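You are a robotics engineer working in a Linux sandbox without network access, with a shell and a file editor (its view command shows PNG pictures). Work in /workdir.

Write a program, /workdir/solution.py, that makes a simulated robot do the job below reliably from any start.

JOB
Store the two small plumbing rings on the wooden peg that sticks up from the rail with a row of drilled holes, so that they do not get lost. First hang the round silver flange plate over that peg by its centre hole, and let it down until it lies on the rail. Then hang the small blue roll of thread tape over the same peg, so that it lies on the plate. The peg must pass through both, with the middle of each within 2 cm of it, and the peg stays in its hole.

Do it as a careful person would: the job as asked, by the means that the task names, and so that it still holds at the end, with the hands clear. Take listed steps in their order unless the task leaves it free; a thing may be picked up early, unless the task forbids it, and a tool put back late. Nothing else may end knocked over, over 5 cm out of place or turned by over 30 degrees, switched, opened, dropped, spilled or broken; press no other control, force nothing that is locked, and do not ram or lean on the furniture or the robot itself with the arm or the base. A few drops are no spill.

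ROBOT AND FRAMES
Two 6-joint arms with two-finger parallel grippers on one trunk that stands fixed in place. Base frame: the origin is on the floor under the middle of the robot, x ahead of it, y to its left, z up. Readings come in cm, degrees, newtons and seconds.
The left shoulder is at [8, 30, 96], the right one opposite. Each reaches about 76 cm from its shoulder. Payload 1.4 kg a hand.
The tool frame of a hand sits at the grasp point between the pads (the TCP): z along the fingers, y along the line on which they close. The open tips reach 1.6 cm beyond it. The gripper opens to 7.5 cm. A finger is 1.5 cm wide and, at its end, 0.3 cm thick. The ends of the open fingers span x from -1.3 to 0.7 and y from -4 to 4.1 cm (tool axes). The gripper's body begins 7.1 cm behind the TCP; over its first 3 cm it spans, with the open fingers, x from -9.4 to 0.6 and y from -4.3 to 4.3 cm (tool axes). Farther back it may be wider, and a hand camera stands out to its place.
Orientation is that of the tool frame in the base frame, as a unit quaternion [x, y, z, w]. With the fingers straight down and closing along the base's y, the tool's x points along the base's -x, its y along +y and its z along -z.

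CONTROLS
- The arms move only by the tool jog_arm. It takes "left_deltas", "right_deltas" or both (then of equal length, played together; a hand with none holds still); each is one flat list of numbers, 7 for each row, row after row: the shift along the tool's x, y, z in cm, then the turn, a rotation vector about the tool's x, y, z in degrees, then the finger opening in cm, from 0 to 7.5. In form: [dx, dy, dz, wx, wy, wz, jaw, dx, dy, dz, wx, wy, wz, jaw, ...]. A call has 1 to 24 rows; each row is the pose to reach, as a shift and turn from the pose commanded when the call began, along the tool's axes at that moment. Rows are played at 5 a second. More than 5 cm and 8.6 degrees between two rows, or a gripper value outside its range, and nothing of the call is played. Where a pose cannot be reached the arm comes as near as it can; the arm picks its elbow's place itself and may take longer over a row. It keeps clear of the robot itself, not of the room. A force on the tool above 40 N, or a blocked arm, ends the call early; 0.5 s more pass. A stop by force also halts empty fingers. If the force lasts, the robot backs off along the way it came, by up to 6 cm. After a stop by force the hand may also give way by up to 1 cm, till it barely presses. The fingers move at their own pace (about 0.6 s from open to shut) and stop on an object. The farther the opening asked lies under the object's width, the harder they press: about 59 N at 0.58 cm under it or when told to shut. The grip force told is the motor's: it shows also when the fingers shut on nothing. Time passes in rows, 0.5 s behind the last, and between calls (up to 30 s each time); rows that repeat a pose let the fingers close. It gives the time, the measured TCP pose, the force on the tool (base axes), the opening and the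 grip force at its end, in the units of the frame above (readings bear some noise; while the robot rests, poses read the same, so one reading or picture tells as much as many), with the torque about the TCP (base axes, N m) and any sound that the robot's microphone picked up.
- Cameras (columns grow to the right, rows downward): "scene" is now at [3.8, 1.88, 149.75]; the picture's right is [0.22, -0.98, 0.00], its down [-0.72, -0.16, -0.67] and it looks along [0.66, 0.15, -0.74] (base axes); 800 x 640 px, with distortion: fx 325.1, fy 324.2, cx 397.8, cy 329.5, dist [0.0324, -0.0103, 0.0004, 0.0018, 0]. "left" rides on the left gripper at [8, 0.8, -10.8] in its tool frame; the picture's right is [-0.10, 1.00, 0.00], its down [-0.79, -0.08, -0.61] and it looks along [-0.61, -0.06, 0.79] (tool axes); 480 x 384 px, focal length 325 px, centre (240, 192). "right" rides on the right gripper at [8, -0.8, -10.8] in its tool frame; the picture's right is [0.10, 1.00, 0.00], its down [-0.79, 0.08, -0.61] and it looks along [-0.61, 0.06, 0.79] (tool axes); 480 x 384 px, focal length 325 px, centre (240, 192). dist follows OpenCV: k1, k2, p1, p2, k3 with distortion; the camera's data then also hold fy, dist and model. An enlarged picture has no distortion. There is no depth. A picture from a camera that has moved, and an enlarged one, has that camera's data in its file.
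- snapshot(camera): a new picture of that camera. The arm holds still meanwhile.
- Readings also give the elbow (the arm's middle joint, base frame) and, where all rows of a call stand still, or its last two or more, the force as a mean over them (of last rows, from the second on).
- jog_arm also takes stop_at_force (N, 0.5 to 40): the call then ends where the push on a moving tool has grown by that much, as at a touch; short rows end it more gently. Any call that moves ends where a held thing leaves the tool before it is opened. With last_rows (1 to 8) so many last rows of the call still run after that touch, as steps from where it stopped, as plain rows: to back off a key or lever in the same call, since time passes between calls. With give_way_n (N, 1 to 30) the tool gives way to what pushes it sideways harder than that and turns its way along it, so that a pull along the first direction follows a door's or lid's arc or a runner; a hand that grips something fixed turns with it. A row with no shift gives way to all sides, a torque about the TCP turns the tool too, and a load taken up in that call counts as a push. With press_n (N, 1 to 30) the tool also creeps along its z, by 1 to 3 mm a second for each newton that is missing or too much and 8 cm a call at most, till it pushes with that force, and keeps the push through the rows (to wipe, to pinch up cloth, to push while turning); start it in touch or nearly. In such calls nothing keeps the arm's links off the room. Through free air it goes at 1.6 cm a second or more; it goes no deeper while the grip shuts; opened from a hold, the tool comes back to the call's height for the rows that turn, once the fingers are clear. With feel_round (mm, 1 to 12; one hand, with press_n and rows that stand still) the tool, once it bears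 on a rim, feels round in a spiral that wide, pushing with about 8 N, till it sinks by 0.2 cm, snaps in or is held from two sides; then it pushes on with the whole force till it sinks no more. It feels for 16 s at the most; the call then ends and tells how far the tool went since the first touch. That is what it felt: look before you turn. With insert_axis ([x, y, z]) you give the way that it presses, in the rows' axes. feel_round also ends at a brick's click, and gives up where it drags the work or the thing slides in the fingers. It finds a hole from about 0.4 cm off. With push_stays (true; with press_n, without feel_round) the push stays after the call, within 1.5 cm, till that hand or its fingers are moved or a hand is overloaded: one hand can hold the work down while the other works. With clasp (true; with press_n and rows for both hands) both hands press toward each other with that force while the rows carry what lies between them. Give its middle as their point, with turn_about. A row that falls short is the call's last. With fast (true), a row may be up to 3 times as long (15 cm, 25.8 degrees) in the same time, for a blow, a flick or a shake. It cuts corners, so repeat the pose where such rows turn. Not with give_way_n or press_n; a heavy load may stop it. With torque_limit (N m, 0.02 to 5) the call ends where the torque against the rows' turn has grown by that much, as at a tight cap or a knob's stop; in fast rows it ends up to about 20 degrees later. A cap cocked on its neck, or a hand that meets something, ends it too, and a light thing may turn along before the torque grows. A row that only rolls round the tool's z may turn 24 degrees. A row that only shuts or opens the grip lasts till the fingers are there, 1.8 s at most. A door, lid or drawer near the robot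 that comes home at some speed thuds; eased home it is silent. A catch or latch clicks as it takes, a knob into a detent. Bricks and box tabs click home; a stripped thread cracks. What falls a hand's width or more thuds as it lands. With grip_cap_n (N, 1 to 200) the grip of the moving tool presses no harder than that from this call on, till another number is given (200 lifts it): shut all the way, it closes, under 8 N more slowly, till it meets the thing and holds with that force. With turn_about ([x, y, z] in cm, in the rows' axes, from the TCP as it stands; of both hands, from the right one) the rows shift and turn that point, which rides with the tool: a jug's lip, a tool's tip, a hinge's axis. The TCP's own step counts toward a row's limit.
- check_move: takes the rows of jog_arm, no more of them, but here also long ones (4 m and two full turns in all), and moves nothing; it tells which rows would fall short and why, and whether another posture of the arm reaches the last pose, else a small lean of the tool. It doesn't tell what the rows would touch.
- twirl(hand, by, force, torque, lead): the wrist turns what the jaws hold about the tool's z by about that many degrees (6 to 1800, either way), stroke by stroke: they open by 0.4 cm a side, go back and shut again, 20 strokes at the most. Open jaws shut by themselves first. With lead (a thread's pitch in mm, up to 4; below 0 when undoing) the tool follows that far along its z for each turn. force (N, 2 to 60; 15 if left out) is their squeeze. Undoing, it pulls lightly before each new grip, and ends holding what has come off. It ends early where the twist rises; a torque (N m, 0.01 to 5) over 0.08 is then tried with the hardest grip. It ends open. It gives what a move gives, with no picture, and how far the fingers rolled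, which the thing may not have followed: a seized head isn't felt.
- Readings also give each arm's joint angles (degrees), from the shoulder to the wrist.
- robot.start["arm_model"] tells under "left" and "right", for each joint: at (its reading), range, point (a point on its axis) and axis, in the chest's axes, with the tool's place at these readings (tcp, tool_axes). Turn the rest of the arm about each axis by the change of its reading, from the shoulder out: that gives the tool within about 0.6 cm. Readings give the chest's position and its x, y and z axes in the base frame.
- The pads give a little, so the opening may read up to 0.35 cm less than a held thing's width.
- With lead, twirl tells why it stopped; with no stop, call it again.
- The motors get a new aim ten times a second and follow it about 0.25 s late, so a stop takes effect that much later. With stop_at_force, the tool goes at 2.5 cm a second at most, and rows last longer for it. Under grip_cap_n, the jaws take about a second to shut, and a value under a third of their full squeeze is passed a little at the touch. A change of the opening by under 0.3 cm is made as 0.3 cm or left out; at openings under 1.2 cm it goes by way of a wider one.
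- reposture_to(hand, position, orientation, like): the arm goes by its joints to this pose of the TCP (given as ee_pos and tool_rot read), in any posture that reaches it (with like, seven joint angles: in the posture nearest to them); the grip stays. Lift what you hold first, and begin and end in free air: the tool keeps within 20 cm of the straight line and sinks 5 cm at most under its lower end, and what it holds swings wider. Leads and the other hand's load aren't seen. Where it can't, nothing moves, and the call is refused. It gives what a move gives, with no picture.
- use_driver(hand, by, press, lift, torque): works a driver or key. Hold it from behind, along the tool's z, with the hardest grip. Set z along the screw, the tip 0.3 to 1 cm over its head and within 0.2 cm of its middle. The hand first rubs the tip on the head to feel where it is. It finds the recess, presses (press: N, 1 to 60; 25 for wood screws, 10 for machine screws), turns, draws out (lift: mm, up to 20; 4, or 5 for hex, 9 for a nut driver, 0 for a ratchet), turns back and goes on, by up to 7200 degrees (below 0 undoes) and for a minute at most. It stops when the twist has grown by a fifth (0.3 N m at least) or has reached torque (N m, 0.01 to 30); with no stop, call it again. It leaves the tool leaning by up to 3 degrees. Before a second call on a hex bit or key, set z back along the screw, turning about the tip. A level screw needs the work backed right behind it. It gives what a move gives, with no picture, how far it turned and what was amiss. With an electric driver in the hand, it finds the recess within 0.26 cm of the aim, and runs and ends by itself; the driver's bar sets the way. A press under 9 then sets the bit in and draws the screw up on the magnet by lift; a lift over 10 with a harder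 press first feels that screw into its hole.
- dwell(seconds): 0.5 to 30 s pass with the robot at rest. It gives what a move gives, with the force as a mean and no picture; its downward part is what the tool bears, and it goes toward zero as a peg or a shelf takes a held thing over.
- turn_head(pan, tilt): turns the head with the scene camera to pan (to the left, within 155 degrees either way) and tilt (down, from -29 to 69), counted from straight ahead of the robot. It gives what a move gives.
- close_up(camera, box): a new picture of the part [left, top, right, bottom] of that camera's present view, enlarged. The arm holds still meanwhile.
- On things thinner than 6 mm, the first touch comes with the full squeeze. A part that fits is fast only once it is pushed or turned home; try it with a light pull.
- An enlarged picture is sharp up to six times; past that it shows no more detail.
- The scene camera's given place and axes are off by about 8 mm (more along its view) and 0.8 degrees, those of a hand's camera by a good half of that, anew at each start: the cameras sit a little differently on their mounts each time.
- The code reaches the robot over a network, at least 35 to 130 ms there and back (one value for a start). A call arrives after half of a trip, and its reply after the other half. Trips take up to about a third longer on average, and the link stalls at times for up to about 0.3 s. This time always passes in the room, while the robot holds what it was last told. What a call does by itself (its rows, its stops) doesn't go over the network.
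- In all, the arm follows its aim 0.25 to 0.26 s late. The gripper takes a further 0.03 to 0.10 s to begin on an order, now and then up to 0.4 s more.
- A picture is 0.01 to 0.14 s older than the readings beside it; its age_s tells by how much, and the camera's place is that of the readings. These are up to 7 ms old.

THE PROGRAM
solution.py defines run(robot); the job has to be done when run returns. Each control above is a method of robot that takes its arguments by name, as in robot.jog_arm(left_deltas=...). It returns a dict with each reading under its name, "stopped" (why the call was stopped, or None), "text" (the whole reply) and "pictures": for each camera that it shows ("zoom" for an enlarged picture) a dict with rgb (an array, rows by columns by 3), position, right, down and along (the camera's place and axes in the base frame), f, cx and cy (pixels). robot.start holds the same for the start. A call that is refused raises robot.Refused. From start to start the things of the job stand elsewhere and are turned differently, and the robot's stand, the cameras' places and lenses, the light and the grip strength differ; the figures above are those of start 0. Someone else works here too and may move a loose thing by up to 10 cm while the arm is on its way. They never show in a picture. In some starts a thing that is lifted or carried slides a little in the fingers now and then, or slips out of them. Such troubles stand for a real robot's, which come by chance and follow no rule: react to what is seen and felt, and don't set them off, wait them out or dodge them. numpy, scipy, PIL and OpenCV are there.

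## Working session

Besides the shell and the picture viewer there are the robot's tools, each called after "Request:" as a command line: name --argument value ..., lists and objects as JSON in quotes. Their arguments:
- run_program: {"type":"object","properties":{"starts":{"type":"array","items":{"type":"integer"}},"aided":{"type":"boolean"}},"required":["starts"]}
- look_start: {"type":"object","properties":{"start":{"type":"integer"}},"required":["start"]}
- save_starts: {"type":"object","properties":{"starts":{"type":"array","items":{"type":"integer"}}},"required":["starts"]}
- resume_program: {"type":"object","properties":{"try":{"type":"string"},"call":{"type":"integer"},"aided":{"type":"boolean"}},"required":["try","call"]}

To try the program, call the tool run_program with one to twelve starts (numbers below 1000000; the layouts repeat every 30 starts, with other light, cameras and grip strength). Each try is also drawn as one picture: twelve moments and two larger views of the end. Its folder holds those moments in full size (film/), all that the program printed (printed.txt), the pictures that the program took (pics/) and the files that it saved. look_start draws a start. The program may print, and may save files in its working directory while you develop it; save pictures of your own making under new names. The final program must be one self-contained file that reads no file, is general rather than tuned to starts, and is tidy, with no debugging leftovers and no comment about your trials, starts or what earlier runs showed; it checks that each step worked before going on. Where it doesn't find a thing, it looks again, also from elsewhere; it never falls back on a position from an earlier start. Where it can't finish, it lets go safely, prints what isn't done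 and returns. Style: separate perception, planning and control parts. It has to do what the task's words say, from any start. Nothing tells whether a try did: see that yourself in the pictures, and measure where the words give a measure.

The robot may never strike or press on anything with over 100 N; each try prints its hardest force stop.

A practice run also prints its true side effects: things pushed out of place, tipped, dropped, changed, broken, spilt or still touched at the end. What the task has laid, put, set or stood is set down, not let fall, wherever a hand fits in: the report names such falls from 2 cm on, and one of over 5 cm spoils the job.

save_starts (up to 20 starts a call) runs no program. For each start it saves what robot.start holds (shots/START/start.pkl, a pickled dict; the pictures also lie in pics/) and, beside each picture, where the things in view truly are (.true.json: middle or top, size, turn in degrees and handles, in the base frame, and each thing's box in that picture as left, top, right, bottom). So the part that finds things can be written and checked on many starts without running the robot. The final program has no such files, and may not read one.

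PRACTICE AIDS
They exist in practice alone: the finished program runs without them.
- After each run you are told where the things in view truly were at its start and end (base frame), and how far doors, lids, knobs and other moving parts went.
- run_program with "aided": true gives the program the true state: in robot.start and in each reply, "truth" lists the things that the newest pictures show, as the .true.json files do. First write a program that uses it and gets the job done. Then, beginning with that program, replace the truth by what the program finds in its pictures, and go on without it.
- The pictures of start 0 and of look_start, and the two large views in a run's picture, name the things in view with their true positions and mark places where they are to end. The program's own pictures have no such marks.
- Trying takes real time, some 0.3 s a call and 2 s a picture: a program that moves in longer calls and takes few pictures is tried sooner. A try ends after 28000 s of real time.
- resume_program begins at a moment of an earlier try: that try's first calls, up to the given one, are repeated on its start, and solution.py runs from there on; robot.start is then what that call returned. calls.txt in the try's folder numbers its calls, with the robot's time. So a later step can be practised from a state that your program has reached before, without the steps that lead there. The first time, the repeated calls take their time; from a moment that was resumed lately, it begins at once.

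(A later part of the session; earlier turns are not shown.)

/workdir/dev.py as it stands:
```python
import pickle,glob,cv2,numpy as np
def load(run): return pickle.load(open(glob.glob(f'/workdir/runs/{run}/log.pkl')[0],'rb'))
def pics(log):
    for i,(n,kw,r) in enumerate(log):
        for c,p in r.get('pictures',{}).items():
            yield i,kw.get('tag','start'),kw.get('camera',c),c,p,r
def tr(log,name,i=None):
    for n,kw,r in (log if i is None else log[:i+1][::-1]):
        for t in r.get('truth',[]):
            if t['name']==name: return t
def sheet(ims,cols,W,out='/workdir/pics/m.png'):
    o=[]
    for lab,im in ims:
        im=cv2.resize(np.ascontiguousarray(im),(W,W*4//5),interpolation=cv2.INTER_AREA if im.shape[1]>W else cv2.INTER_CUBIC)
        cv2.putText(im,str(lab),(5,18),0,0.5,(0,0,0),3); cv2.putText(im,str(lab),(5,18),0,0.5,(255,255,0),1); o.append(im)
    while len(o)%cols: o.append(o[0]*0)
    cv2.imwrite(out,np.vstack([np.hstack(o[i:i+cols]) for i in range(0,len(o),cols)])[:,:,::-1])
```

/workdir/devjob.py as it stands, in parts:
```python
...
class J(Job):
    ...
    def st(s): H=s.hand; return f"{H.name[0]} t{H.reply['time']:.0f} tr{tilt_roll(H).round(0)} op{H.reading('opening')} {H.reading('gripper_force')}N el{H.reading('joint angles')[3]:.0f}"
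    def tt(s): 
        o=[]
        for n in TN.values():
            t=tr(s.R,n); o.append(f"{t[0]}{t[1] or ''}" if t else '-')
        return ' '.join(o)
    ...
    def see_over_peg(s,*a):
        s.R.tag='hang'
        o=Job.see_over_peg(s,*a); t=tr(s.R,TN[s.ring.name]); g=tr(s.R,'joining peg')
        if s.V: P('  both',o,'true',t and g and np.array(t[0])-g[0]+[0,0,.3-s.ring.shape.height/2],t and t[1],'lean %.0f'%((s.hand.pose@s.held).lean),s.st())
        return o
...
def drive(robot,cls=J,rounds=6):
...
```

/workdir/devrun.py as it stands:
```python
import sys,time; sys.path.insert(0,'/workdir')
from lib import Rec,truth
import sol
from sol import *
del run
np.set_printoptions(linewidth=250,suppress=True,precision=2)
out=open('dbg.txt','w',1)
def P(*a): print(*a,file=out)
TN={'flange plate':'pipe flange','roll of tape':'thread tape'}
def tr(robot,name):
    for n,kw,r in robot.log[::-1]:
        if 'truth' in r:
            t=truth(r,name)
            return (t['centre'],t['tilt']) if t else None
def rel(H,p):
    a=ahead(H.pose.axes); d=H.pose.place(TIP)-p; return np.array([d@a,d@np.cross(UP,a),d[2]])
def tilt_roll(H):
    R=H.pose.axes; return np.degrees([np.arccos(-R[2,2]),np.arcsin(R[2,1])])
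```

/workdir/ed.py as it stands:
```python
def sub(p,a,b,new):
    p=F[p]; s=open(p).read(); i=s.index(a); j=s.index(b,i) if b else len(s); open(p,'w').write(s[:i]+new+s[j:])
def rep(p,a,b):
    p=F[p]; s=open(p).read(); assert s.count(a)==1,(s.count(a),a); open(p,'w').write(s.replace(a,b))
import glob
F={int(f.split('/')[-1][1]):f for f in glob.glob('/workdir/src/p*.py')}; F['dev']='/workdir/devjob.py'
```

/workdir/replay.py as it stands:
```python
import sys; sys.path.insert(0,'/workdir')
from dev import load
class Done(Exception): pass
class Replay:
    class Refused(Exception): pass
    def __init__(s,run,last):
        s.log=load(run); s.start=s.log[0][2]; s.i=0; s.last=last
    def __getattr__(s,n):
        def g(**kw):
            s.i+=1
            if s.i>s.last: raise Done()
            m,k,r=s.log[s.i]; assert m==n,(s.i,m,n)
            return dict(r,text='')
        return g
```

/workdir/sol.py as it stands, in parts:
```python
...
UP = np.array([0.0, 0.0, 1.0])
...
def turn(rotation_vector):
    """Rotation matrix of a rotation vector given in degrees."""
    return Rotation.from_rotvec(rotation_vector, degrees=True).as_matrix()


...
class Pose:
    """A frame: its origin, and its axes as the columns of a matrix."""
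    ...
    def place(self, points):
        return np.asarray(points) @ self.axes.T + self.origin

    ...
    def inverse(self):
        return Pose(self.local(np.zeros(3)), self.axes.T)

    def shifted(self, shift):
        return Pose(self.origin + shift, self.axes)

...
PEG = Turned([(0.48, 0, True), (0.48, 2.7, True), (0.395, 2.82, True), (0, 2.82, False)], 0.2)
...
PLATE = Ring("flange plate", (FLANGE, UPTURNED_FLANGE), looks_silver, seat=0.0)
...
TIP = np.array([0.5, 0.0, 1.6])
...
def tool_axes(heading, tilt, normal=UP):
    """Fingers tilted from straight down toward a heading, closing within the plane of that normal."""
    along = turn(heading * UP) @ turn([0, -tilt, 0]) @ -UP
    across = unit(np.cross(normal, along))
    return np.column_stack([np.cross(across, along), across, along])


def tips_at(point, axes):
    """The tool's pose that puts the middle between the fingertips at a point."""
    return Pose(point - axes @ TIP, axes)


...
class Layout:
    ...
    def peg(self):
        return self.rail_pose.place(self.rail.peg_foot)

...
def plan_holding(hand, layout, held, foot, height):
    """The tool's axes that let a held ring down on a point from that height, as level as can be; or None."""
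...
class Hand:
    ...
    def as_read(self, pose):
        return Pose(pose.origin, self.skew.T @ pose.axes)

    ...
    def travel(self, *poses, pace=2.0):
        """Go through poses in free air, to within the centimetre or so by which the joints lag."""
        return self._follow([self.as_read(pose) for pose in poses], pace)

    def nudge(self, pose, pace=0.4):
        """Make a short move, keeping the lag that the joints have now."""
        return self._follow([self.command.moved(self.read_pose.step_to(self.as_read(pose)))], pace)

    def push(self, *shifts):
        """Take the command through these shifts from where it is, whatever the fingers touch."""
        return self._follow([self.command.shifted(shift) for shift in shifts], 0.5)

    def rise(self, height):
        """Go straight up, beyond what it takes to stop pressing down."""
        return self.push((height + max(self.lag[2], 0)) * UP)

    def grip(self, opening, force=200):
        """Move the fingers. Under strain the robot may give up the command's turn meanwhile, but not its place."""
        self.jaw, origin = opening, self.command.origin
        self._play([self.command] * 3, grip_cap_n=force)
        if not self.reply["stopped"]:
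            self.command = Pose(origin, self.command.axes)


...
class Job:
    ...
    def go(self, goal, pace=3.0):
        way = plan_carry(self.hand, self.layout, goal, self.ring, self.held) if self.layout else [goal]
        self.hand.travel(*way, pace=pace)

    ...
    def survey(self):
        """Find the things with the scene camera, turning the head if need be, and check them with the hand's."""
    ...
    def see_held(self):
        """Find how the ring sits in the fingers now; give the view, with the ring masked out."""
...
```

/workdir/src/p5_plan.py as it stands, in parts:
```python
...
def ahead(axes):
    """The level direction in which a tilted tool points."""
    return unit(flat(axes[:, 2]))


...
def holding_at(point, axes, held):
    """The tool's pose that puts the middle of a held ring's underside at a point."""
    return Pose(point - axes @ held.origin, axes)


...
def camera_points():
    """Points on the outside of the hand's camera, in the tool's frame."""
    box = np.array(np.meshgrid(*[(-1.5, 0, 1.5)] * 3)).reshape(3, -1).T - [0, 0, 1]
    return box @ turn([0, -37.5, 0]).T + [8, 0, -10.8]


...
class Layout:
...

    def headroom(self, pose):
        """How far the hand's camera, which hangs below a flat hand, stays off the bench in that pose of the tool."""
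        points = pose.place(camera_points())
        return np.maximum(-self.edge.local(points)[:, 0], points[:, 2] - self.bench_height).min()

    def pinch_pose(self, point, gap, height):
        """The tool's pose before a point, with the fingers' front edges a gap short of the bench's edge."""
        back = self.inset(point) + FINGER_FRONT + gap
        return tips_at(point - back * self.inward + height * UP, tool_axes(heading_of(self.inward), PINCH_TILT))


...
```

Request:
resume_program --try "056_start110" --call 194 --aided true

```text
start 110: the program ran to its end; ended at 859 s after 159 calls; force stops 0; side effects: flange tipped; flange on the floor; flange was dropped, not set down; picture: runs/063_start110/film.png
truly, at the start (base frame, cm): pipe flange middle [55.0, 0.0, 90.5], turned 0.0 degrees; fitter's bench top top [93.0, 0.0, 90.0], turned 90.0 degrees; thread tape middle [55.8, 13.3, 90.7], turned -175.0 degrees; shelf pin middle [55.0, -25.0, 90.8], turned 178.0 degrees; sanding disc middle [55.5, 27.0, 90.1], turned 0.0 degrees; cabinet knob middle [57.3, -37.0, 91.7], turned 65.0 degrees; hardware tray middle [61.0, -30.0, 91.5], turned 90.0 degrees; shelf pin middle [59.3, -17.4, 90.8], turned -163.0 degrees; wood glue bottle middle [58.0, 42.0, 98.4], turned 60.0 degrees; cup hinge middle [62.4, -30.4, 91.1], turned -171.0 degrees; cup hinge middle [62.5, -22.3, 91.1], turned -177.0 degrees; shelf pin middle [63.3, -17.5, 90.8], turned -171.0 degrees; joining peg middle [65.0, 18.5, 93.7], turned 0.0 degrees; dowelled rail middle [65.0, 16.0, 91.7], turned 90.0 degrees; shelf pin middle [66.7, -17.4, 90.8], turned -165.0 degrees; digital level button middle [72.5, 54.8, 95.0], slid to -0.0 (shut 0.0, open 0.4)
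truly, at the end (base frame, cm): pipe flange middle [38.6, -2.1, 0.5], turned -147.0 degrees; fitter's bench top top [93.0, 0.0, 90.0], turned 90.0 degrees; thread tape middle [55.8, 13.3, 90.7], turned -175.0 degrees; shelf pin middle [55.0, -25.0, 90.8], turned 178.0 degrees; sanding disc middle [55.5, 27.0, 90.1], turned 0.0 degrees; cabinet knob middle [57.3, -37.0, 91.7], turned 65.0 degrees; wood glue bottle middle [58.0, 42.0, 98.4], turned 60.0 degrees; hardware tray middle [61.0, -30.0, 91.5], turned 90.0 degrees; shelf pin middle [59.3, -17.4, 90.8], turned -163.0 degrees; cup hinge middle [62.4, -30.4, 91.1], turned -171.0 degrees; cup hinge middle [62.5, -22.3, 91.1], turned -177.0 degrees; joining peg middle [65.0, 18.5, 93.7], turned 0.0 degrees; shelf pin middle [63.3, -17.5, 90.8], turned -171.0 degrees; dowelled rail middle [65.0, 16.0, 91.7], turned 90.0 degrees; shelf pin middle [66.7, -17.4, 90.8], turned -165.0 degrees; sanding disc middle [58.0, 56.0, 90.1], turned 0.0 degrees
truly, parts that move: digital level button slides from 0 (shut) to 4 (open) mm: -0 at the start, -0 to -0 on the way, -0 at the end; hinge stile screw slides from 0 (shut) to 14 (open) mm: 0 at the start, 0 to 0 on the way, 0 at the end
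```

```bash
cd /workdir && cp cand_v2a.py solution.py; grep -v "^  pull\|^   inset\|^  pinch" runs/063_*/dbg.txt | cut -c1-170
```

```text
state l t268 tr[34.  1.] op4.5 0.1N el16
survey [(array([56. , 13.5, 89.1]), 0, 8.2), (array([54.9,  0.2, 89.4]), 0, 7.2)]  0 [55.0, 0.0, 90.5] [55.8, 13.3, 90.7]
SETBACK the flange plate is not between the fingers l t268 tr[38.  1.] op4.5 0.1N el16
survey [(array([55.9, 13.4, 89.2]), 0, 8.2)]  0 [38.6, -2.1, 0.5]180 [55.8, 13.3, 90.7]
SETBACK the flange plate is not to be seen l t369 tr[24.  0.] op7.5 0.1N el77 [38.6, -2.1, 0.5]180 [55.8, 13.3, 90.7]
survey [(array([56. , 13.5, 89.2]), 0, 8.2)]  0 [38.6, -2.1, 0.5]180 [55.8, 13.3, 90.7]
SETBACK the flange plate is not to be seen l t463 tr[24. -0.] op7.5 0.1N el77 [38.6, -2.1, 0.5]180 [55.8, 13.3, 90.7]
survey [(array([55.9, 13.5, 89.3]), 0, 8.2)]  0 [38.6, -2.1, 0.5]180 [55.8, 13.3, 90.7]
SETBACK the flange plate is not to be seen l t567 tr[24.  0.] op7.5 0.1N el77 [38.6, -2.1, 0.5]180 [55.8, 13.3, 90.7]
survey [(array([55.9, 13.5, 89.2]), 0, 8.2)]  0 [38.6, -2.1, 0.5]180 [55.8, 13.3, 90.7]
SETBACK the flange plate is not to be seen l t661 tr[24. -0.] op7.5 0.0N el77 [38.6, -2.1, 0.5]180 [55.8, 13.3, 90.7]
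survey [(array([56. , 13.5, 89.2]), 0, 8.2)]  0 [38.6, -2.1, 0.5]180 [55.8, 13.3, 90.7]
SETBACK the flange plate is not to be seen l t753 tr[24. -0.] op7.5 0.1N el76 [38.6, -2.1, 0.5]180 [55.8, 13.3, 90.7]
survey [(array([56. , 13.5, 89.2]), 0, 8.2)]  0 [38.6, -2.1, 0.5]180 [55.8, 13.3, 90.7]
SETBACK the flange plate is not to be seen l t846 tr[24. -0.] op7.5 0.0N el76 [38.6, -2.1, 0.5]180 [55.8, 13.3, 90.7]
END l t859 tr[24. -0.] op7.5 0.1N el87 [38.6, -2.1, 0.5]180 [55.8, 13.3, 90.7]
```

```bash
cd /workdir && cat > u8.py <<'E'
import sys; sys.path.insert(0,'/workdir')
from replay import *
from sol import *
for run in ('058_start110','055_start3'):
    j=Job(Replay(run,9))
    try: j.survey()
    except Done: pass
    H,L=j.left,j.layout
    pose=tips_at(L.peg+[-12,-10,1],tool_axes(0,42))
    H.reply=dict(H.reply,left_ee_pos=pose.origin,left_tool_rot=Rotation.from_matrix(H.as_read(pose).axes).as_quat())
    out=[]
    for swing in (-20,-10,0,10,20,26,30,34,45):
        held=pose.inverse()@Pose(pose.place(TIP)+[1.4,0,1.5],turn([0,swing,0]))
        a=plan_holding(H,L,held,L.peg,PEG.height+1.5); spot=L.peg+[-7,-12,-3.33]; b=plan_holding(H,L,held,spot,2)
        t=lambda a: None if a is None else round(np.degrees(np.arccos(-a[2,2])))
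        out.append((swing,t(a),t(b)))
    print(run,L.peg.round(1),out)
E
python u8.py
cat > exp_swing.py <<'E'
from devjob import *
class K(J):
    once=True
    def pinch_plate(s):
        J.pinch_plate(s)
        if K.once:
            K.once=False; H=s.hand
            for cap in (8,5,3.5,2.5,1.8,1.3,1):
                H.grip(H.jaw,cap); s.R.snapshot(camera='left'); t=tr(s.R,'pipe flange'); P('loosened',cap,t,s.st())
                if t is None or t[1]>20: break
            H.grip(H.jaw,20); s.see_held(); P('swung',(H.pose@s.held).lean,s.tt())
def run(robot): drive(robot,K,rounds=5)
E
cat > solution.py <<'E'
import sys; sys.path.insert(0,'/workdir')
from exp_swing import run
E
```

```text
058_start110 [65.5 18.6 92. ] [(-20, None, 30), (-10, 42, 32), (0, 42, 42), (10, 52, 52), (20, 54, 54), (26, 54, 54), (30, 58, 58), (34, None, 62), (45, None, None)]
055_start3 [70.2 18.4 94.6] [(-20, None, 34), (-10, 46, 34), (0, 46, 42), (10, 52, 52), (20, 54, 54), (26, 54, 54), (30, 58, 58), (34, None, 62), (45, None, None)]
```

Request:
run_program --starts '[110,117,119]' --aided true

```text
start 110: the program ran to its end; ended at 144 s after 109 calls; force stops 0; side effects: none; picture: runs/064_start110/film.png
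truly, at the start (base frame, cm): pipe flange middle [55.0, 0.0, 90.5], turned 0.0 degrees; fitter's bench top top [93.0, 0.0, 90.0], turned 90.0 degrees; thread tape middle [55.8, 13.3, 90.7], turned -175.0 degrees; shelf pin middle [55.0, -25.0, 90.8], turned 178.0 degrees; sanding disc middle [55.5, 27.0, 90.1], turned 0.0 degrees; cabinet knob middle [57.3, -37.0, 91.7], turned 65.0 degrees; hardware tray middle [61.0, -30.0, 91.5], turned 90.0 degrees; shelf pin middle [59.3, -17.4, 90.8], turned -163.0 degrees; wood glue bottle middle [58.0, 42.0, 98.4], turned 60.0 degrees; cup hinge middle [62.4, -30.4, 91.1], turned -171.0 degrees; cup hinge middle [62.5, -22.3, 91.1], turned -177.0 degrees; shelf pin middle [63.3, -17.5, 90.8], turned -171.0 degrees; joining peg middle [65.0, 18.5, 93.7], turned 0.0 degrees; dowelled rail middle [65.0, 16.0, 91.7], turned 90.0 degrees; shelf pin middle [66.7, -17.4, 90.8], turned -165.0 degrees; digital level button middle [72.5, 54.8, 95.0], slid to -0.0 (shut 0.0, open 0.4)
truly, at the end (base frame, cm): pipe flange middle [65.3, 18.5, 93.8], turned 2.0 degrees; fitter's bench top top [93.0, 0.0, 90.0], turned 90.0 degrees; thread tape middle [65.0, 18.6, 95.0], turned -169.0 degrees; shelf pin middle [55.0, -25.0, 90.8], turned 178.0 degrees; sanding disc middle [55.5, 27.0, 90.1], turned 0.0 degrees; cabinet knob middle [57.3, -37.0, 91.7], turned 65.0 degrees; hardware tray middle [61.0, -30.0, 91.5], turned 90.0 degrees; shelf pin middle [59.3, -17.4, 90.8], turned -163.0 degrees; cup hinge middle [62.4, -30.4, 91.1], turned -171.0 degrees; cup hinge middle [62.5, -22.3, 91.1], turned -177.0 degrees; joining peg middle [65.0, 18.5, 93.7], turned 0.0 degrees; shelf pin middle [63.3, -17.5, 90.8], turned -171.0 degrees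; dowelled rail middle [65.0, 16.0, 91.7], turned 90.0 degrees; shelf pin middle [66.7, -17.4, 90.8], turned -165.0 degrees; sanding disc middle [58.0, 56.0, 90.1], turned 0.0 degrees; filled rail middle [82.0, 30.0, 90.9], turned 86.0 degrees
truly, parts that move: digital level button slides from 0 (shut) to 4 (open) mm: -0 at the start, -0 to -0 on the way, -0 at the end; hinge stile screw slides from 0 (shut) to 14 (open) mm: 0 at the start, 0 to 0 on the way, 0 at the end

start 117: the program ran to its end; ended at 299 s after 199 calls; force stops 0; side effects: none; picture: runs/064_start117/film.png
truly, at the start (base frame, cm): pipe flange middle [60.0, 0.0, 90.5], turned 0.0 degrees; fitter's bench top top [98.0, 0.0, 90.0], turned 90.0 degrees; thread tape middle [58.8, 15.0, 90.7], turned 34.0 degrees; sanding disc middle [60.5, 27.0, 90.1], turned 0.0 degrees; shelf pin middle [60.0, -25.0, 90.8], turned 178.0 degrees; cabinet knob middle [62.3, -37.0, 91.7], turned 65.0 degrees; hardware tray middle [66.0, -30.0, 91.5], turned 90.0 degrees; wood glue bottle middle [63.0, 42.0, 98.4], turned 60.0 degrees; shelf pin middle [64.3, -17.4, 90.8], turned -163.0 degrees; cabinet knob middle [66.8, -37.4, 91.7], turned 93.0 degrees; cup hinge middle [67.4, -30.4, 91.1], turned -171.0 degrees; cup hinge middle [67.5, -22.3, 91.1], turned -177.0 degrees; shelf pin middle [68.3, -17.5, 90.8], turned -171.0 degrees; cabinet knob middle [70.8, -37.3, 91.7], turned 95.0 degrees; joining peg middle [70.0, 18.5, 93.7], turned 0.0 degrees; dowelled rail middle [70.0, 16.0, 91.7], turned 90.0 degrees
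truly, at the end (base frame, cm): pipe flange middle [70.1, 18.5, 93.8], turned 1.0 degrees; fitter's bench top top [98.0, 0.0, 90.0], turned 90.0 degrees; thread tape middle [69.8, 18.7, 95.0], turned 40.0 degrees; sanding disc middle [60.5, 27.0, 90.1], turned 0.0 degrees; shelf pin middle [60.0, -25.0, 90.8], turned 178.0 degrees; wood glue bottle middle [63.0, 42.0, 98.4], turned 60.0 degrees; cabinet knob middle [62.3, -37.0, 91.7], turned 65.0 degrees; hardware tray middle [66.0, -30.0, 91.5], turned 90.0 degrees; shelf pin middle [64.3, -17.4, 90.8], turned -163.0 degrees; cabinet knob middle [66.8, -37.4, 91.7], turned 93.0 degrees; cup hinge middle [67.4, -30.4, 91.1], turned -171.0 degrees; joining peg middle [70.0, 18.5, 93.7], turned 0.0 degrees; cup hinge middle [67.5, -22.3, 91.1], turned -177.0 degrees; shelf pin middle [68.3, -17.5, 90.8], turned -171.0 degrees; dowelled rail middle [70.0, 16.0, 91.7], turned 90.0 degrees; cabinet knob middle [70.8, -37.3, 91.7], turned 95.0 degrees
truly, parts that move: hinge stile screw slides from 0 (shut) to 14 (open) mm: 0 at the start, 0 to 0 on the way, 0 at the end

start 119: the program ran to its end; ended at 232 s after 155 calls; force stops 0; side effects: none; picture: runs/064_start119/film.png
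truly, at the start (base frame, cm): pipe flange middle [55.0, -5.0, 90.5], turned 0.0 degrees; fitter's bench top top [93.0, -5.0, 90.0], turned 90.0 degrees; thread tape middle [55.8, 8.5, 90.7], turned 7.0 degrees; shelf pin middle [55.0, -30.0, 90.8], turned 178.0 degrees; sanding disc middle [55.5, 22.0, 90.1], turned 0.0 degrees; wood glue bottle middle [58.0, 37.0, 98.4], turned 60.0 degrees; shelf pin middle [59.3, -22.4, 90.8], turned -163.0 degrees; hardware tray middle [61.0, -35.0, 91.5], turned 90.0 degrees; cup hinge middle [62.5, -27.3, 91.1], turned -177.0 degrees; cup hinge middle [62.4, -35.4, 91.1], turned -171.0 degrees; shelf pin middle [63.3, -22.5, 90.8], turned -171.0 degrees; sanding disc middle [58.0, 51.0, 90.1], turned 0.0 degrees; shelf pin middle [66.7, -22.4, 90.8], turned -165.0 degrees; joining peg middle [65.0, 13.5, 93.7], turned 0.0 degrees; dowelled rail middle [65.0, 11.0, 91.7], turned 90.0 degrees; digital level button middle [72.5, 49.8, 95.0], slid to -0.0 (shut 0.0, open 0.4)
truly, at the end (base frame, cm): pipe flange middle [64.9, 13.4, 93.8], turned -8.0 degrees; fitter's bench top top [93.0, -5.0, 90.0], turned 90.0 degrees; thread tape middle [65.0, 13.6, 95.1], turned 15.0 degrees; shelf pin middle [55.0, -30.0, 90.8], turned 178.0 degrees; wood glue bottle middle [58.0, 37.0, 98.4], turned 60.0 degrees; sanding disc middle [55.5, 22.0, 90.1], turned 0.0 degrees; shelf pin middle [59.3, -22.4, 90.8], turned -163.0 degrees; cabinet knob middle [57.3, -42.0, 91.7], turned 65.0 degrees; hardware tray middle [61.0, -35.0, 91.5], turned 90.0 degrees; cup hinge middle [62.5, -27.3, 91.1], turned -177.0 degrees; cup hinge middle [62.4, -35.4, 91.1], turned -171.0 degrees; cabinet knob middle [56.7, -46.8, 91.7], turned 70.0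 degrees; shelf pin middle [63.3, -22.5, 90.8], turned -171.0 degrees; cabinet knob middle [61.8, -42.4, 91.7], turned 93.0 degrees; shelf pin middle [66.7, -22.4, 90.8], turned -165.0 degrees; cabinet knob middle [61.4, -47.1, 91.7], turned 84.0 degrees
truly, parts that move: digital level button slides from 0 (shut) to 4 (open) mm: -0 at the start, -0 to -0 on the way, -0 at the end; hinge stile screw slides from 0 (shut) to 14 (open) mm: 0 at the start, 0 to 0 on the way, 0 at the end; drill chuck turns from 0 (shut) to 360 (open) degrees: 0 at the start, 0 to 0 on the way, 0 at the end
```

```bash
cd /workdir && cp cand_v2a.py solution.py; for d in runs/064_*; do echo == $d; grep -v "^  pull\|^   inset\|^  pinch\|^ down\|^ press\|^  both" $d/dbg.txt | cut -c1-170; done
```

```text
== runs/064_start110
survey [(array([56. , 13.5, 89.1]), 0, 8.2), (array([54.9,  0.2, 89.4]), 0, 7.2)]  0 [55.0, 0.0, 90.5] [55.8, 13.3, 90.7]
pinched [-1.63  0.01 -1.67] l t70 tr[43.  0.] op5.83 18.4N el55 [57.0, 1.2, 93.7]1 [55.8, 13.3, 90.7]
loosened 8 ([57.0, 1.2, 93.6], 1) l t72 tr[43.  0.] op5.83 11.5N el54
loosened 5 ([57.1, 1.1, 93.6], 1) l t73 tr[43.  0.] op5.86 6.2N el54
loosened 3.5 ([57.1, 1.1, 93.6], 1) l t74 tr[43.  0.] op5.86 5.8N el54
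loosened 2.5 ([57.1, 1.1, 93.6], 1) l t76 tr[43.  0.] op5.86 5.4N el54
loosened 1.8 ([56.9, 1.2, 93.5], 1) l t77 tr[42.  1.] op5.86 4.9N el54
loosened 1.3 ([56.9, 1.2, 93.5], 1) l t78 tr[42.  1.] op5.86 5.3N el54
loosened 1 ([56.9, 1.2, 93.5], 1) l t79 tr[42.  1.] op5.86 4.9N el54
swung 1.1108864274267707 [56.9, 1.2, 93.5]1 [55.8, 13.3, 90.7]
 release flan room 0.20 lag [ 0.21 -0.22  0.1 ] lean 1 [65.2, 18.5, 95.7]1 [55.8, 13.3, 90.7]
inspect 1 [65.3, 18.5, 93.9] [55.8, 13.3, 90.7]
grasped [0.18 0.02 0.44] l t120 tr[44.  0.] op5.27 19.8N el87 [65.3, 18.5, 93.9] [55.5, 13.4, 92.2]2
 release roll room -0.01 lag [ 0.01 -0.11 -0.53] lean 2 [65.3, 18.5, 93.8] [65.0, 18.6, 95.0]2
inspect 2 [65.3, 18.5, 93.8] [65.0, 18.6, 95.0]2
END l t144 tr[25.  0.] op6.85 0.0N el87 [65.3, 18.5, 93.8] [65.0, 18.6, 95.0]2
== runs/064_start117
survey [(array([58.9, 14.9, 90.3]), 0, 6.5), (array([59.8, -0.1, 90.6]), 0, 7.4)]  0 [60.0, 0.0, 90.5] [58.8, 15.0, 90.7]
pinched [-1.45 -0.02 -1.5 ] l t105 tr[43.  0.] op5.85 17.3N el32 [60.5, 0.2, 93.6]2 [58.8, 15.0, 90.7]
loosened 8 ([60.5, 0.1, 93.6], 2) l t106 tr[42.  0.] op5.85 11.1N el32
loosened 5 ([60.5, 0.1, 93.5], 2) l t108 tr[42.  0.] op5.88 6.1N el31
loosened 3.5 ([60.5, 0.1, 93.5], 2) l t109 tr[42.  0.] op5.88 6.8N el31
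loosened 2.5 ([60.5, 0.1, 93.5], 2) l t110 tr[42.  0.] op5.88 6.6N el31
loosened 1.8 ([60.6, 0.1, 93.4], 2) l t111 tr[42.  0.] op5.88 4.9N el31
loosened 1.3 ([62.0, 0.2, 90.5], 0) l t114 tr[42.  1.] op4.48 0.0N el32
loosened 1 ([62.0, 0.2, 90.5], 0) l t115 tr[42.  1.] op4.48 0.0N el32
SETBACK the flange plate is not between the fingers l t116 tr[42.  1.] op4.48 0.1N el32 [62.0, 0.2, 90.5] [58.8, 15.0, 90.7]
survey [(array([58.9, 14.9, 90.3]), 0, 6.4), (array([61.8,  0. , 90.7]), 0, 9.4)]  0 [62.0, 0.2, 90.5] [58.8, 15.0, 90.7]
pinched [-1.41 -0.01 -2.39] l t227 tr[43.  0.] op5.82 18.3N el30 [60.7, -0.1, 94.3]1 [58.8, 15.0, 90.7]
 release flan room 0.24 lag [0.45 0.06 0.76] lean 9 [70.1, 18.5, 96.6]9 [58.8, 15.0, 90.7]
inspect 1 [70.1, 18.5, 93.9] [58.8, 15.0, 90.7]
grasped [-0.08  0.    0.23] l t273 tr[49. -0.] op5.24 19.8N el91 [70.1, 18.5, 93.9] [58.6, 14.9, 92.2]2
 release roll room -0.04 lag [-0.08 -0.14 -0.97] lean 2 [70.1, 18.5, 93.8] [69.8, 18.7, 95.1]2
inspect 2 [70.1, 18.5, 93.8] [69.8, 18.7, 95.0]2
END l t299 tr[25. -0.] op6.86 0.1N el92 [70.1, 18.5, 93.8] [69.8, 18.7, 95.0]2
== runs/064_start119
survey [(array([55.6,  7.9, 91.1]), 0, 8.4), (array([54.5, -5.5, 91.3]), 0, 7.3)]  0 [55.0, -5.0, 90.5] [55.8, 8.5, 90.7]
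SETBACK the flange plate is not where it was l t20 tr[43.  0.] op4.42 0.0N el42 [56.4, -12.4, 90.5] [55.8, 8.5, 90.7]
survey [(array([55.6,  8. , 91.1]), 0, 8.5), (array([ 55.9, -12.9,  91.2]), 0, 8.7)]  0 [56.4, -12.4, 90.5] [55.8, 8.5, 90.7]
pinched [-1.52 -0.06 -1.52] l t150 tr[43. -0.] op5.84 18.0N el29 [54.9, -7.7, 93.5]1 [55.8, 8.5, 90.7]
loosened 8 ([54.8, -7.7, 93.6], 0) l t152 tr[43. -0.] op5.86 11.2N el27
loosened 5 ([54.7, -7.6, 92.4], 1) l t153 tr[42.  1.] op5.89 5.7N el30
loosened 3.5 ([54.7, -7.6, 92.4], 1) l t154 tr[42.  1.] op5.89 5.3N el30
loosened 2.5 ([54.7, -7.6, 92.4], 1) l t156 tr[42.  1.] op5.89 5.6N el30
loosened 1.8 ([54.7, -7.6, 92.4], 1) l t157 tr[42.  1.] op5.89 4.8N el30
loosened 1.3 ([54.7, -7.5, 92.4], 1) l t158 tr[42.  1.] op5.89 5.2N el30
loosened 1 ([54.8, -7.6, 93.1], 0) l t160 tr[43.  0.] op5.89 4.7N el28
swung 0.6583725067747186 [54.8, -7.6, 93.2] [55.8, 8.5, 90.7]
 release flan room 0.14 lag [0.32 0.02 0.06] lean 0 [65.1, 13.4, 95.6]1 [55.8, 8.5, 90.7]
inspect 1 [64.9, 13.4, 93.9] [55.8, 8.5, 90.7]
grasped [-0.16  0.02  0.41] l t207 tr[43.  0.] op5.31 18.7N el86 [64.9, 13.4, 93.9] [55.6, 8.5, 92.1]1
 release roll room 0.07 lag [-0.18  0.04 -0.73] lean 0 [64.9, 13.4, 93.8] [65.0, 13.6, 95.1]1
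inspect 2 [64.9, 13.4, 93.8] [65.0, 13.6, 95.1]
END l t232 tr[25.  0.] op6.91 0.0N el95 [64.9, 13.4, 93.8] [65.0, 13.6, 95.1]
```

```bash
cd /workdir && python - <<'E'
from ed import *
sub(5,'    def headroom(self, pose):','    def pinch_pose(self','''    def headroom(self, pose):
        """How high over the bench the hand's camera, which hangs below a flat hand, is in that pose of the tool."""
        return pose.place(camera_points())[:, 2].min() - self.bench_height

''')
E
python build.py; grep -n "def headroom" -A7 src/p5_plan.py; python u8.py
cat > exp_swing.py <<'E'
from devjob import *
class K(J):
    once=True
    def hang(s):
        if K.once and s.ring is PLATE:
            K.once=False; H,L=s.hand,s.layout
            axes=plan_holding(H,L,s.held,L.peg,PEG.height+1.5)
            at=lambda h,f: holding_at(L.peg+h*UP+f*ahead(axes),axes,s.held)
            s.go(at(5.1,-7.5),pace=1.5); s.see_over_peg(1.2,2)
            H.travel(at(5.1,2.2),pace=1); s.see_over_peg()
            for _ in range(2): H.nudge(at(4.0,2.2)); s.see_over_peg()
            for k in range(9):
                H.push(-0.5*UP); s.R.snapshot(camera='left'); t=tr(s.R,'pipe flange'); P('pressed',t,s.st())
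                if t is None or t[1]>30: break
            H.rise(4.5); H.travel(H.pose.shifted(-8*ahead(axes)),pace=1)
            s.see_held(); P('swung',(H.pose@s.held).lean,s.tt())
        J.hang(s)
def run(robot): drive(robot,K,rounds=5)
E
cat > solution.py <<'E'
import sys; sys.path.insert(0,'/workdir')
from exp_swing import run
E
```

```text
156:    def headroom(self, pose):
157-        """How high over the bench the hand's camera, which hangs below a flat hand, is in that pose of the tool."""
158-        return pose.place(camera_points())[:, 2].min() - self.bench_height
159-
160-    def pinch_pose(self, point, gap, height):
161-        """The tool's pose before a point, with the fingers' front edges a gap short of the bench's edge."""
162-        back = self.inset(point) + FINGER_FRONT + gap
163-        return tips_at(point - back * self.inward + height * UP, tool_axes(heading_of(self.inward), PINCH_TILT))
058_start110 [65.5 18.6 92. ] [(-20, None, 30), (-10, 42, 32), (0, 42, 42), (10, 52, 46), (20, 54, None), (26, 54, None), (30, 58, None), (34, None, None), (45, None, None)]
055_start3 [70.2 18.4 94.6] [(-20, None, 34), (-10, 46, 34), (0, 46, 42), (10, 52, 46), (20, 54, None), (26, 54, None), (30, 58, None), (34, None, None), (45, None, None)]
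```

Request:
run_program --starts '[113,116,118]' --aided true

```text
start 113: the program ran to its end; ended at 184 s after 130 calls; force stops 0; side effects: none; picture: runs/065_start113/film.png
truly, at the start (base frame, cm): pipe flange middle [55.0, 0.0, 90.5], turned 0.0 degrees; fitter's bench top top [93.0, 0.0, 90.0], turned 90.0 degrees; thread tape middle [50.6, 12.3, 90.7], turned -147.0 degrees; sanding disc middle [55.5, 27.0, 90.1], turned 0.0 degrees; hardware tray middle [61.0, -30.0, 91.5], turned 90.0 degrees; wood glue bottle middle [58.0, 42.0, 98.4], turned 60.0 degrees; shelf pin middle [59.3, -17.4, 90.8], turned -163.0 degrees; cup hinge middle [62.4, -30.4, 91.1], turned -171.0 degrees; cup hinge middle [62.5, -22.3, 91.1], turned -177.0 degrees; shelf pin middle [63.3, -17.5, 90.8], turned -171.0 degrees; joining peg middle [65.0, 18.5, 93.7], turned 0.0 degrees; dowelled rail middle [65.0, 16.0, 91.7], turned 90.0 degrees; shelf pin middle [66.7, -17.4, 90.8], turned -165.0 degrees; sanding disc middle [58.0, 56.0, 90.1], turned 0.0 degrees; digital level button middle [72.5, 54.8, 95.0], slid to -0.0 (shut 0.0, open 0.4); filled rail middle [82.0, 30.0, 90.9], turned 86.0 degrees
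truly, at the end (base frame, cm): pipe flange middle [65.5, 18.6, 93.8], turned -10.0 degrees; fitter's bench top top [93.0, 0.0, 90.0], turned 90.0 degrees; thread tape middle [65.1, 18.5, 95.0], turned -135.0 degrees; sanding disc middle [55.5, 27.0, 90.1], turned 0.0 degrees; hardware tray middle [61.0, -30.0, 91.5], turned 90.0 degrees; shelf pin middle [59.3, -17.4, 90.8], turned -163.0 degrees; cup hinge middle [62.4, -30.4, 91.1], turned -171.0 degrees; cup hinge middle [62.5, -22.3, 91.1], turned -177.0 degrees; joining peg middle [65.2, 18.5, 93.7], turned -21.0 degrees; shelf pin middle [63.3, -17.5, 90.8], turned -171.0 degrees; dowelled rail middle [65.0, 16.0, 91.7], turned 90.0 degrees; shelf pin middle [66.7, -17.4, 90.8], turned -165.0 degrees; sanding disc middle [58.0, 56.0, 90.1], turned 0.0 degrees; filled rail middle [82.0, 30.0, 90.9], turned 86.0 degrees; drawer pull middle [68.0, -58.0, 90.5], turned 80.0 degrees; screw box middle [55.0, -71.0, 93.1], turned 82.0 degrees
truly, parts that move: digital level button slides from 0 (shut) to 4 (open) mm: -0 at the start, -0 to -0 on the way, -0 at the end; hinge stile screw slides from 0 (shut) to 14 (open) mm: 0 at the start, 0 to 0 on the way, 0 at the end; drill chuck turns from 0 (shut) to 360 (open) degrees: 0 at the start, 0 to 0 on the way, 0 at the end

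start 116: the program ran to its end; ended at 187 s after 134 calls; force stops 0; side effects: none; picture: runs/065_start116/film.png
truly, at the start (base frame, cm): pipe flange middle [55.0, -5.0, 90.5], turned 0.0 degrees; fitter's bench top top [93.0, -5.0, 90.0], turned 90.0 degrees; thread tape middle [54.9, 7.9, 90.7], turned -168.0 degrees; shelf pin middle [55.0, -30.0, 90.8], turned 178.0 degrees; sanding disc middle [55.5, 22.0, 90.1], turned 0.0 degrees; shelf pin middle [59.3, -22.4, 90.8], turned -163.0 degrees; wood glue bottle middle [58.0, 37.0, 98.4], turned 60.0 degrees; hardware tray middle [61.0, -35.0, 91.5], turned 90.0 degrees; cup hinge middle [62.5, -27.3, 91.1], turned -177.0 degrees; cabinet knob middle [56.7, -46.8, 91.7], turned 70.0 degrees; cup hinge middle [62.4, -35.4, 91.1], turned -171.0 degrees; shelf pin middle [63.3, -22.5, 90.8], turned -171.0 degrees; shelf pin middle [66.7, -22.4, 90.8], turned -165.0 degrees; sanding disc middle [58.0, 51.0, 90.1], turned 0.0 degrees; joining peg middle [65.0, 13.5, 93.7], turned 0.0 degrees; dowelled rail middle [65.0, 11.0, 91.7], turned 90.0 degrees
truly, at the end (base frame, cm): pipe flange middle [64.8, 13.6, 93.8], turned -16.0 degrees; fitter's bench top top [93.0, -5.0, 90.0], turned 90.0 degrees; thread tape middle [64.9, 13.5, 95.0], turned -157.0 degrees; shelf pin middle [55.0, -30.0, 90.8], turned 178.0 degrees; wood glue bottle middle [58.0, 37.0, 98.4], turned 60.0 degrees; sanding disc middle [55.5, 22.0, 90.1], turned 0.0 degrees; shelf pin middle [59.3, -22.4, 90.8], turned -163.0 degrees; hardware tray middle [61.0, -35.0, 91.5], turned 90.0 degrees; cup hinge middle [62.5, -27.3, 91.1], turned -177.0 degrees; cup hinge middle [62.4, -35.4, 91.1], turned -171.0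 degrees; cabinet knob middle [56.7, -46.8, 91.7], turned 70.0 degrees; shelf pin middle [63.3, -22.5, 90.8], turned -171.0 degrees; shelf pin middle [66.7, -22.4, 90.8], turned -165.0 degrees; sanding disc middle [58.0, 51.0, 90.1], turned 0.0 degrees; joining peg middle [64.9, 13.5, 93.7], turned -1.0 degrees; dowelled rail middle [65.0, 11.0, 91.7], turned 90.0 degrees
truly, parts that move: hinge stile screw slides from 0 (shut) to 14 (open) mm: 0 at the start, 0 to 0 on the way, 0 at the end

start 118: the program ran to its end; ended at 264 s after 181 calls; force stops 0; side effects: none; picture: runs/065_start118/film.png
truly, at the start (base frame, cm): pipe flange middle [55.0, 0.0, 90.5], turned 0.0 degrees; fitter's bench top top [93.0, 0.0, 90.0], turned 90.0 degrees; thread tape middle [50.7, 17.0, 90.7], turned 82.0 degrees; shelf pin middle [55.0, -25.0, 90.8], turned 178.0 degrees; sanding disc middle [55.5, 27.0, 90.1], turned 0.0 degrees; cabinet knob middle [57.3, -37.0, 91.7], turned 65.0 degrees; hardware tray middle [61.0, -30.0, 91.5], turned 90.0 degrees; wood glue bottle middle [58.0, 42.0, 98.4], turned 60.0 degrees; shelf pin middle [59.3, -17.4, 90.8], turned -163.0 degrees; cup hinge middle [62.4, -30.4, 91.1], turned -171.0 degrees; cabinet knob middle [61.8, -37.4, 91.7], turned 93.0 degrees; cup hinge middle [62.5, -22.3, 91.1], turned -177.0 degrees; shelf pin middle [63.3, -17.5, 90.8], turned -171.0 degrees; cabinet knob middle [65.8, -37.3, 91.7], turned 95.0 degrees; joining peg middle [65.0, 18.5, 93.7], turned 0.0 degrees; dowelled rail middle [65.0, 16.0, 91.7], turned 90.0 degrees
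truly, at the end (base frame, cm): pipe flange middle [65.1, 18.4, 93.8], turned -25.0 degrees; fitter's bench top top [93.0, 0.0, 90.0], turned 90.0 degrees; thread tape middle [64.9, 18.8, 95.0], turned 87.0 degrees; shelf pin middle [55.0, -25.0, 90.8], turned 178.0 degrees; sanding disc middle [55.5, 27.0, 90.1], turned 0.0 degrees; cabinet knob middle [57.3, -37.0, 91.7], turned 65.0 degrees; hardware tray middle [61.0, -30.0, 91.5], turned 90.0 degrees; shelf pin middle [59.3, -17.4, 90.8], turned -163.0 degrees; cup hinge middle [62.4, -30.4, 91.1], turned -171.0 degrees; cabinet knob middle [61.8, -37.4, 91.7], turned 93.0 degrees; cup hinge middle [62.5, -22.3, 91.1], turned -177.0 degrees; joining peg middle [65.1, 18.5, 93.7], turned 1.0 degrees; shelf pin middle [63.3, -17.5, 90.8], turned -171.0 degrees; cabinet knob middle [65.8, -37.3, 91.7], turned 95.0 degrees; dowelled rail middle [65.0, 16.0, 91.7], turned 90.0 degrees; shelf pin middle [66.7, -17.4, 90.8], turned -165.0 degrees
truly, parts that move: hinge stile screw slides from 0 (shut) to 14 (open) mm: 0 at the start, 0 to 0 on the way, 0 at the end
```

```bash
cd /workdir && cp cand_v2a.py solution.py; for d in runs/065_*; do echo == $d; grep -v "^  pull\|^   inset\|^  pinch\|^ down\|^ press\|^  both" $d/dbg.txt | cut -c1-170; done
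```

```text
== runs/065_start113
survey [(array([50.2, 11.9, 91.5]), 0, 3.1), (array([54.3, -0.5, 91.8]), 0, 7.3)]  0 [55.0, 0.0, 90.5] [50.6, 12.3, 90.7]
pinched [-1.62  0.03 -1.71] l t72 tr[42.  0.] op5.87 15.9N el60 [56.6, -0.2, 93.3] [50.6, 12.3, 90.7]
pressed ([67.0, 17.9, 97.0], 0) l t89 tr[41.  0.] op5.87 16.3N el47
pressed ([67.2, 17.9, 96.7], 2) l t90 tr[42.  0.] op5.81 16.5N el49
pressed ([67.5, 17.8, 96.6], 1) l t92 tr[43.  0.] op5.81 16.1N el50
pressed ([67.6, 17.8, 96.6], 1) l t94 tr[43.  1.] op5.81 16.5N el50
pressed ([67.6, 17.8, 96.7], 0) l t95 tr[44.  0.] op5.81 16.2N el53
pressed ([67.7, 17.7, 96.7], 1) l t96 tr[45.  1.] op5.81 16.2N el54
pressed ([67.8, 17.7, 96.7], 0) l t98 tr[45.  0.] op5.81 15.9N el55
pressed ([68.0, 17.6, 96.2], 9) l t99 tr[45.  0.] op5.81 16.1N el56
pressed ([68.3, 17.6, 96.2], 9) l t100 tr[46.  1.] op5.81 16.1N el57
swung 16.353764533895756 [59.7, 19.3, 99.3]16 [50.6, 12.3, 90.7]
 release flan room 0.19 lag [ 0.61 -0.19  1.46] lean 3 [65.2, 18.7, 95.9]2 [50.6, 12.3, 90.7]
inspect 1 [65.5, 18.6, 93.8] [50.6, 12.3, 90.7]
grasped [0.02 0.02 0.48] l t156 tr[40. -0.] op5.28 15.9N el101 [65.5, 18.6, 93.8] [50.3, 12.3, 92.3]2
 release roll room 0.06 lag [ 0.26  0.06 -0.66] lean 1 [65.5, 18.6, 93.8] [65.1, 18.5, 95.1]1
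inspect 2 [65.5, 18.6, 93.8] [65.1, 18.5, 95.0]1
END l t184 tr[24.  0.] op6.9 0.1N el94 [65.5, 18.6, 93.8] [65.1, 18.5, 95.0]1
== runs/065_start116
survey [(array([54.9,  7.8, 90.3]), 0, 7.7), (array([54.5, -5.1, 90.8]), 0, 7.4)]  0 [55.0, -5.0, 90.5] [54.9, 7.9, 90.7]
pinched [-1.46 -0.04 -1.7 ] l t83 tr[43. -0.] op5.86 17.1N el55 [56.6, -1.8, 93.4]1 [54.9, 7.9, 90.7]
pressed ([66.8, 13.0, 97.4], 1) l t98 tr[42.  0.] op5.86 17.0N el38
pressed ([66.8, 12.9, 96.9], 1) l t100 tr[42.  1.] op5.86 17.0N el40
pressed ([67.0, 12.9, 96.7], 0) l t101 tr[43.  1.] op5.86 17.5N el41
pressed ([67.1, 12.8, 96.7], 1) l t102 tr[43.  1.] op5.86 16.8N el42
pressed ([67.4, 12.7, 96.7], 2) l t104 tr[44.  1.] op5.86 17.2N el44
pressed ([67.4, 12.7, 96.8], 2) l t105 tr[45.  1.] op5.86 17.2N el45
pressed ([67.5, 12.7, 96.8], 3) l t106 tr[46.  1.] op5.86 17.1N el47
pressed ([67.6, 12.6, 96.8], 3) l t108 tr[46.  1.] op5.86 17.1N el49
pressed ([67.7, 12.6, 96.5], 4) l t109 tr[47.  1.] op5.84 16.6N el50
swung 8.053561434256684 [59.0, 15.0, 99.2]8 [54.9, 7.9, 90.7]
 release flan room 0.16 lag [ 0.18 -0.04  0.96] lean 4 [64.8, 13.6, 95.9]1 [54.9, 7.9, 90.7]
inspect 1 [64.8, 13.6, 93.9] [54.9, 7.9, 90.7]
grasped [-0.03 -0.01  0.47] l t162 tr[44. -0.] op5.28 16.8N el89 [64.8, 13.6, 93.9] [54.6, 7.9, 92.1]2
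 release roll room 0.08 lag [-0.01 -0.06 -0.66] lean 1 [64.8, 13.6, 93.8] [64.9, 13.5, 95.1]
inspect 2 [64.8, 13.6, 93.8] [64.9, 13.5, 95.0]
END l t187 tr[24.  0.] op6.84 0.1N el93 [64.8, 13.6, 93.8] [64.9, 13.5, 95.0]
== runs/065_start118
survey [(array([50.7, 17.1, 89.7]), 0, 3.4), (array([54.7,  0.1, 90.1]), 0, 7.4)]  0 [55.0, 0.0, 90.5] [50.7, 17.0, 90.7]
pinched [-1.46 -0.02 -1.73] l t76 tr[43.  0.] op5.91 16.1N el65 [56.6, 3.1, 93.5]1 [50.7, 17.0, 90.7]
pressed ([67.1, 18.1, 96.6], 1) l t91 tr[41.  1.] op5.91 17.0N el32
pressed ([67.1, 18.1, 96.7], 0) l t92 tr[41.  0.] op5.91 16.5N el36
pressed ([67.3, 18.0, 96.5], 4) l t93 tr[42.  0.] op5.91 16.3N el38
pressed ([67.5, 18.0, 96.4], 6) l t95 tr[43.  0.] op5.91 15.8N el40
pressed ([67.6, 17.9, 96.2], 13) l t96 tr[43.  0.] op5.88 16.7N el41
pressed ([67.8, 17.9, 95.4], 29) l t98 tr[43.  0.] op5.88 16.4N el43
pressed ([67.8, 17.9, 95.5], 29) l t99 tr[43.  0.] op5.88 16.4N el44
pressed ([67.8, 17.9, 95.5], 29) l t100 tr[44.  0.] op5.88 16.7N el45
pressed ([68.1, 17.8, 95.5], 27) l t102 tr[45.  0.] op5.88 16.1N el46
swung 1.2574900659093737 [58.7, 19.6, 97.8]32 [50.7, 17.0, 90.7]
SETBACK the flange plate sits askew in the fingers l t110 tr[38.  0.] op5.88 17.0N el76 [57.8, 19.9, 98.1]34 [50.7, 17.0, 90.7]
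 release flan room -3.16 lag [ 0.25 -0.05  0.91] lean 26 [52.0, 2.8, 92.1]25 [50.7, 17.0, 90.7]
put [52.   2.9 89.5] l t126 tr[45. -0.] op7.48 0.1N el94 [51.8, 3.0, 90.5] [50.7, 17.0, 90.7]
survey [(array([50.7, 17.1, 89.8]), 0, 3.3), (array([51.6,  3.1, 90.1]), 0, 4.2)]  0 [51.8, 3.0, 90.5] [50.7, 17.0, 90.7]
pinched [-1.23 -0.04 -2.26] l t199 tr[43.  0.] op5.88 16.6N el66 [56.5, 3.4, 94.1]1 [50.7, 17.0, 90.7]
 release flan room 0.17 lag [ 0.06  0.18 -0.41] lean 0 [65.2, 18.4, 96.2]1 [50.7, 17.0, 90.7]
inspect 1 [65.1, 18.4, 93.9] [50.7, 17.0, 90.7]
grasped [-0.17  0.01  0.22] l t240 tr[44. -0.] op5.24 16.9N el107 [65.1, 18.4, 93.9] [50.6, 17.0, 92.4]1
 release roll room 0.04 lag [-0.04  0.04 -0.7 ] lean 1 [65.1, 18.4, 93.8] [65.0, 18.7, 95.1]1
inspect 2 [65.1, 18.4, 93.8] [64.9, 18.8, 95.0]2
END l t264 tr[25.  0.] op6.86 0.2N el90 [65.1, 18.4, 93.8] [64.9, 18.8, 95.0]2
```

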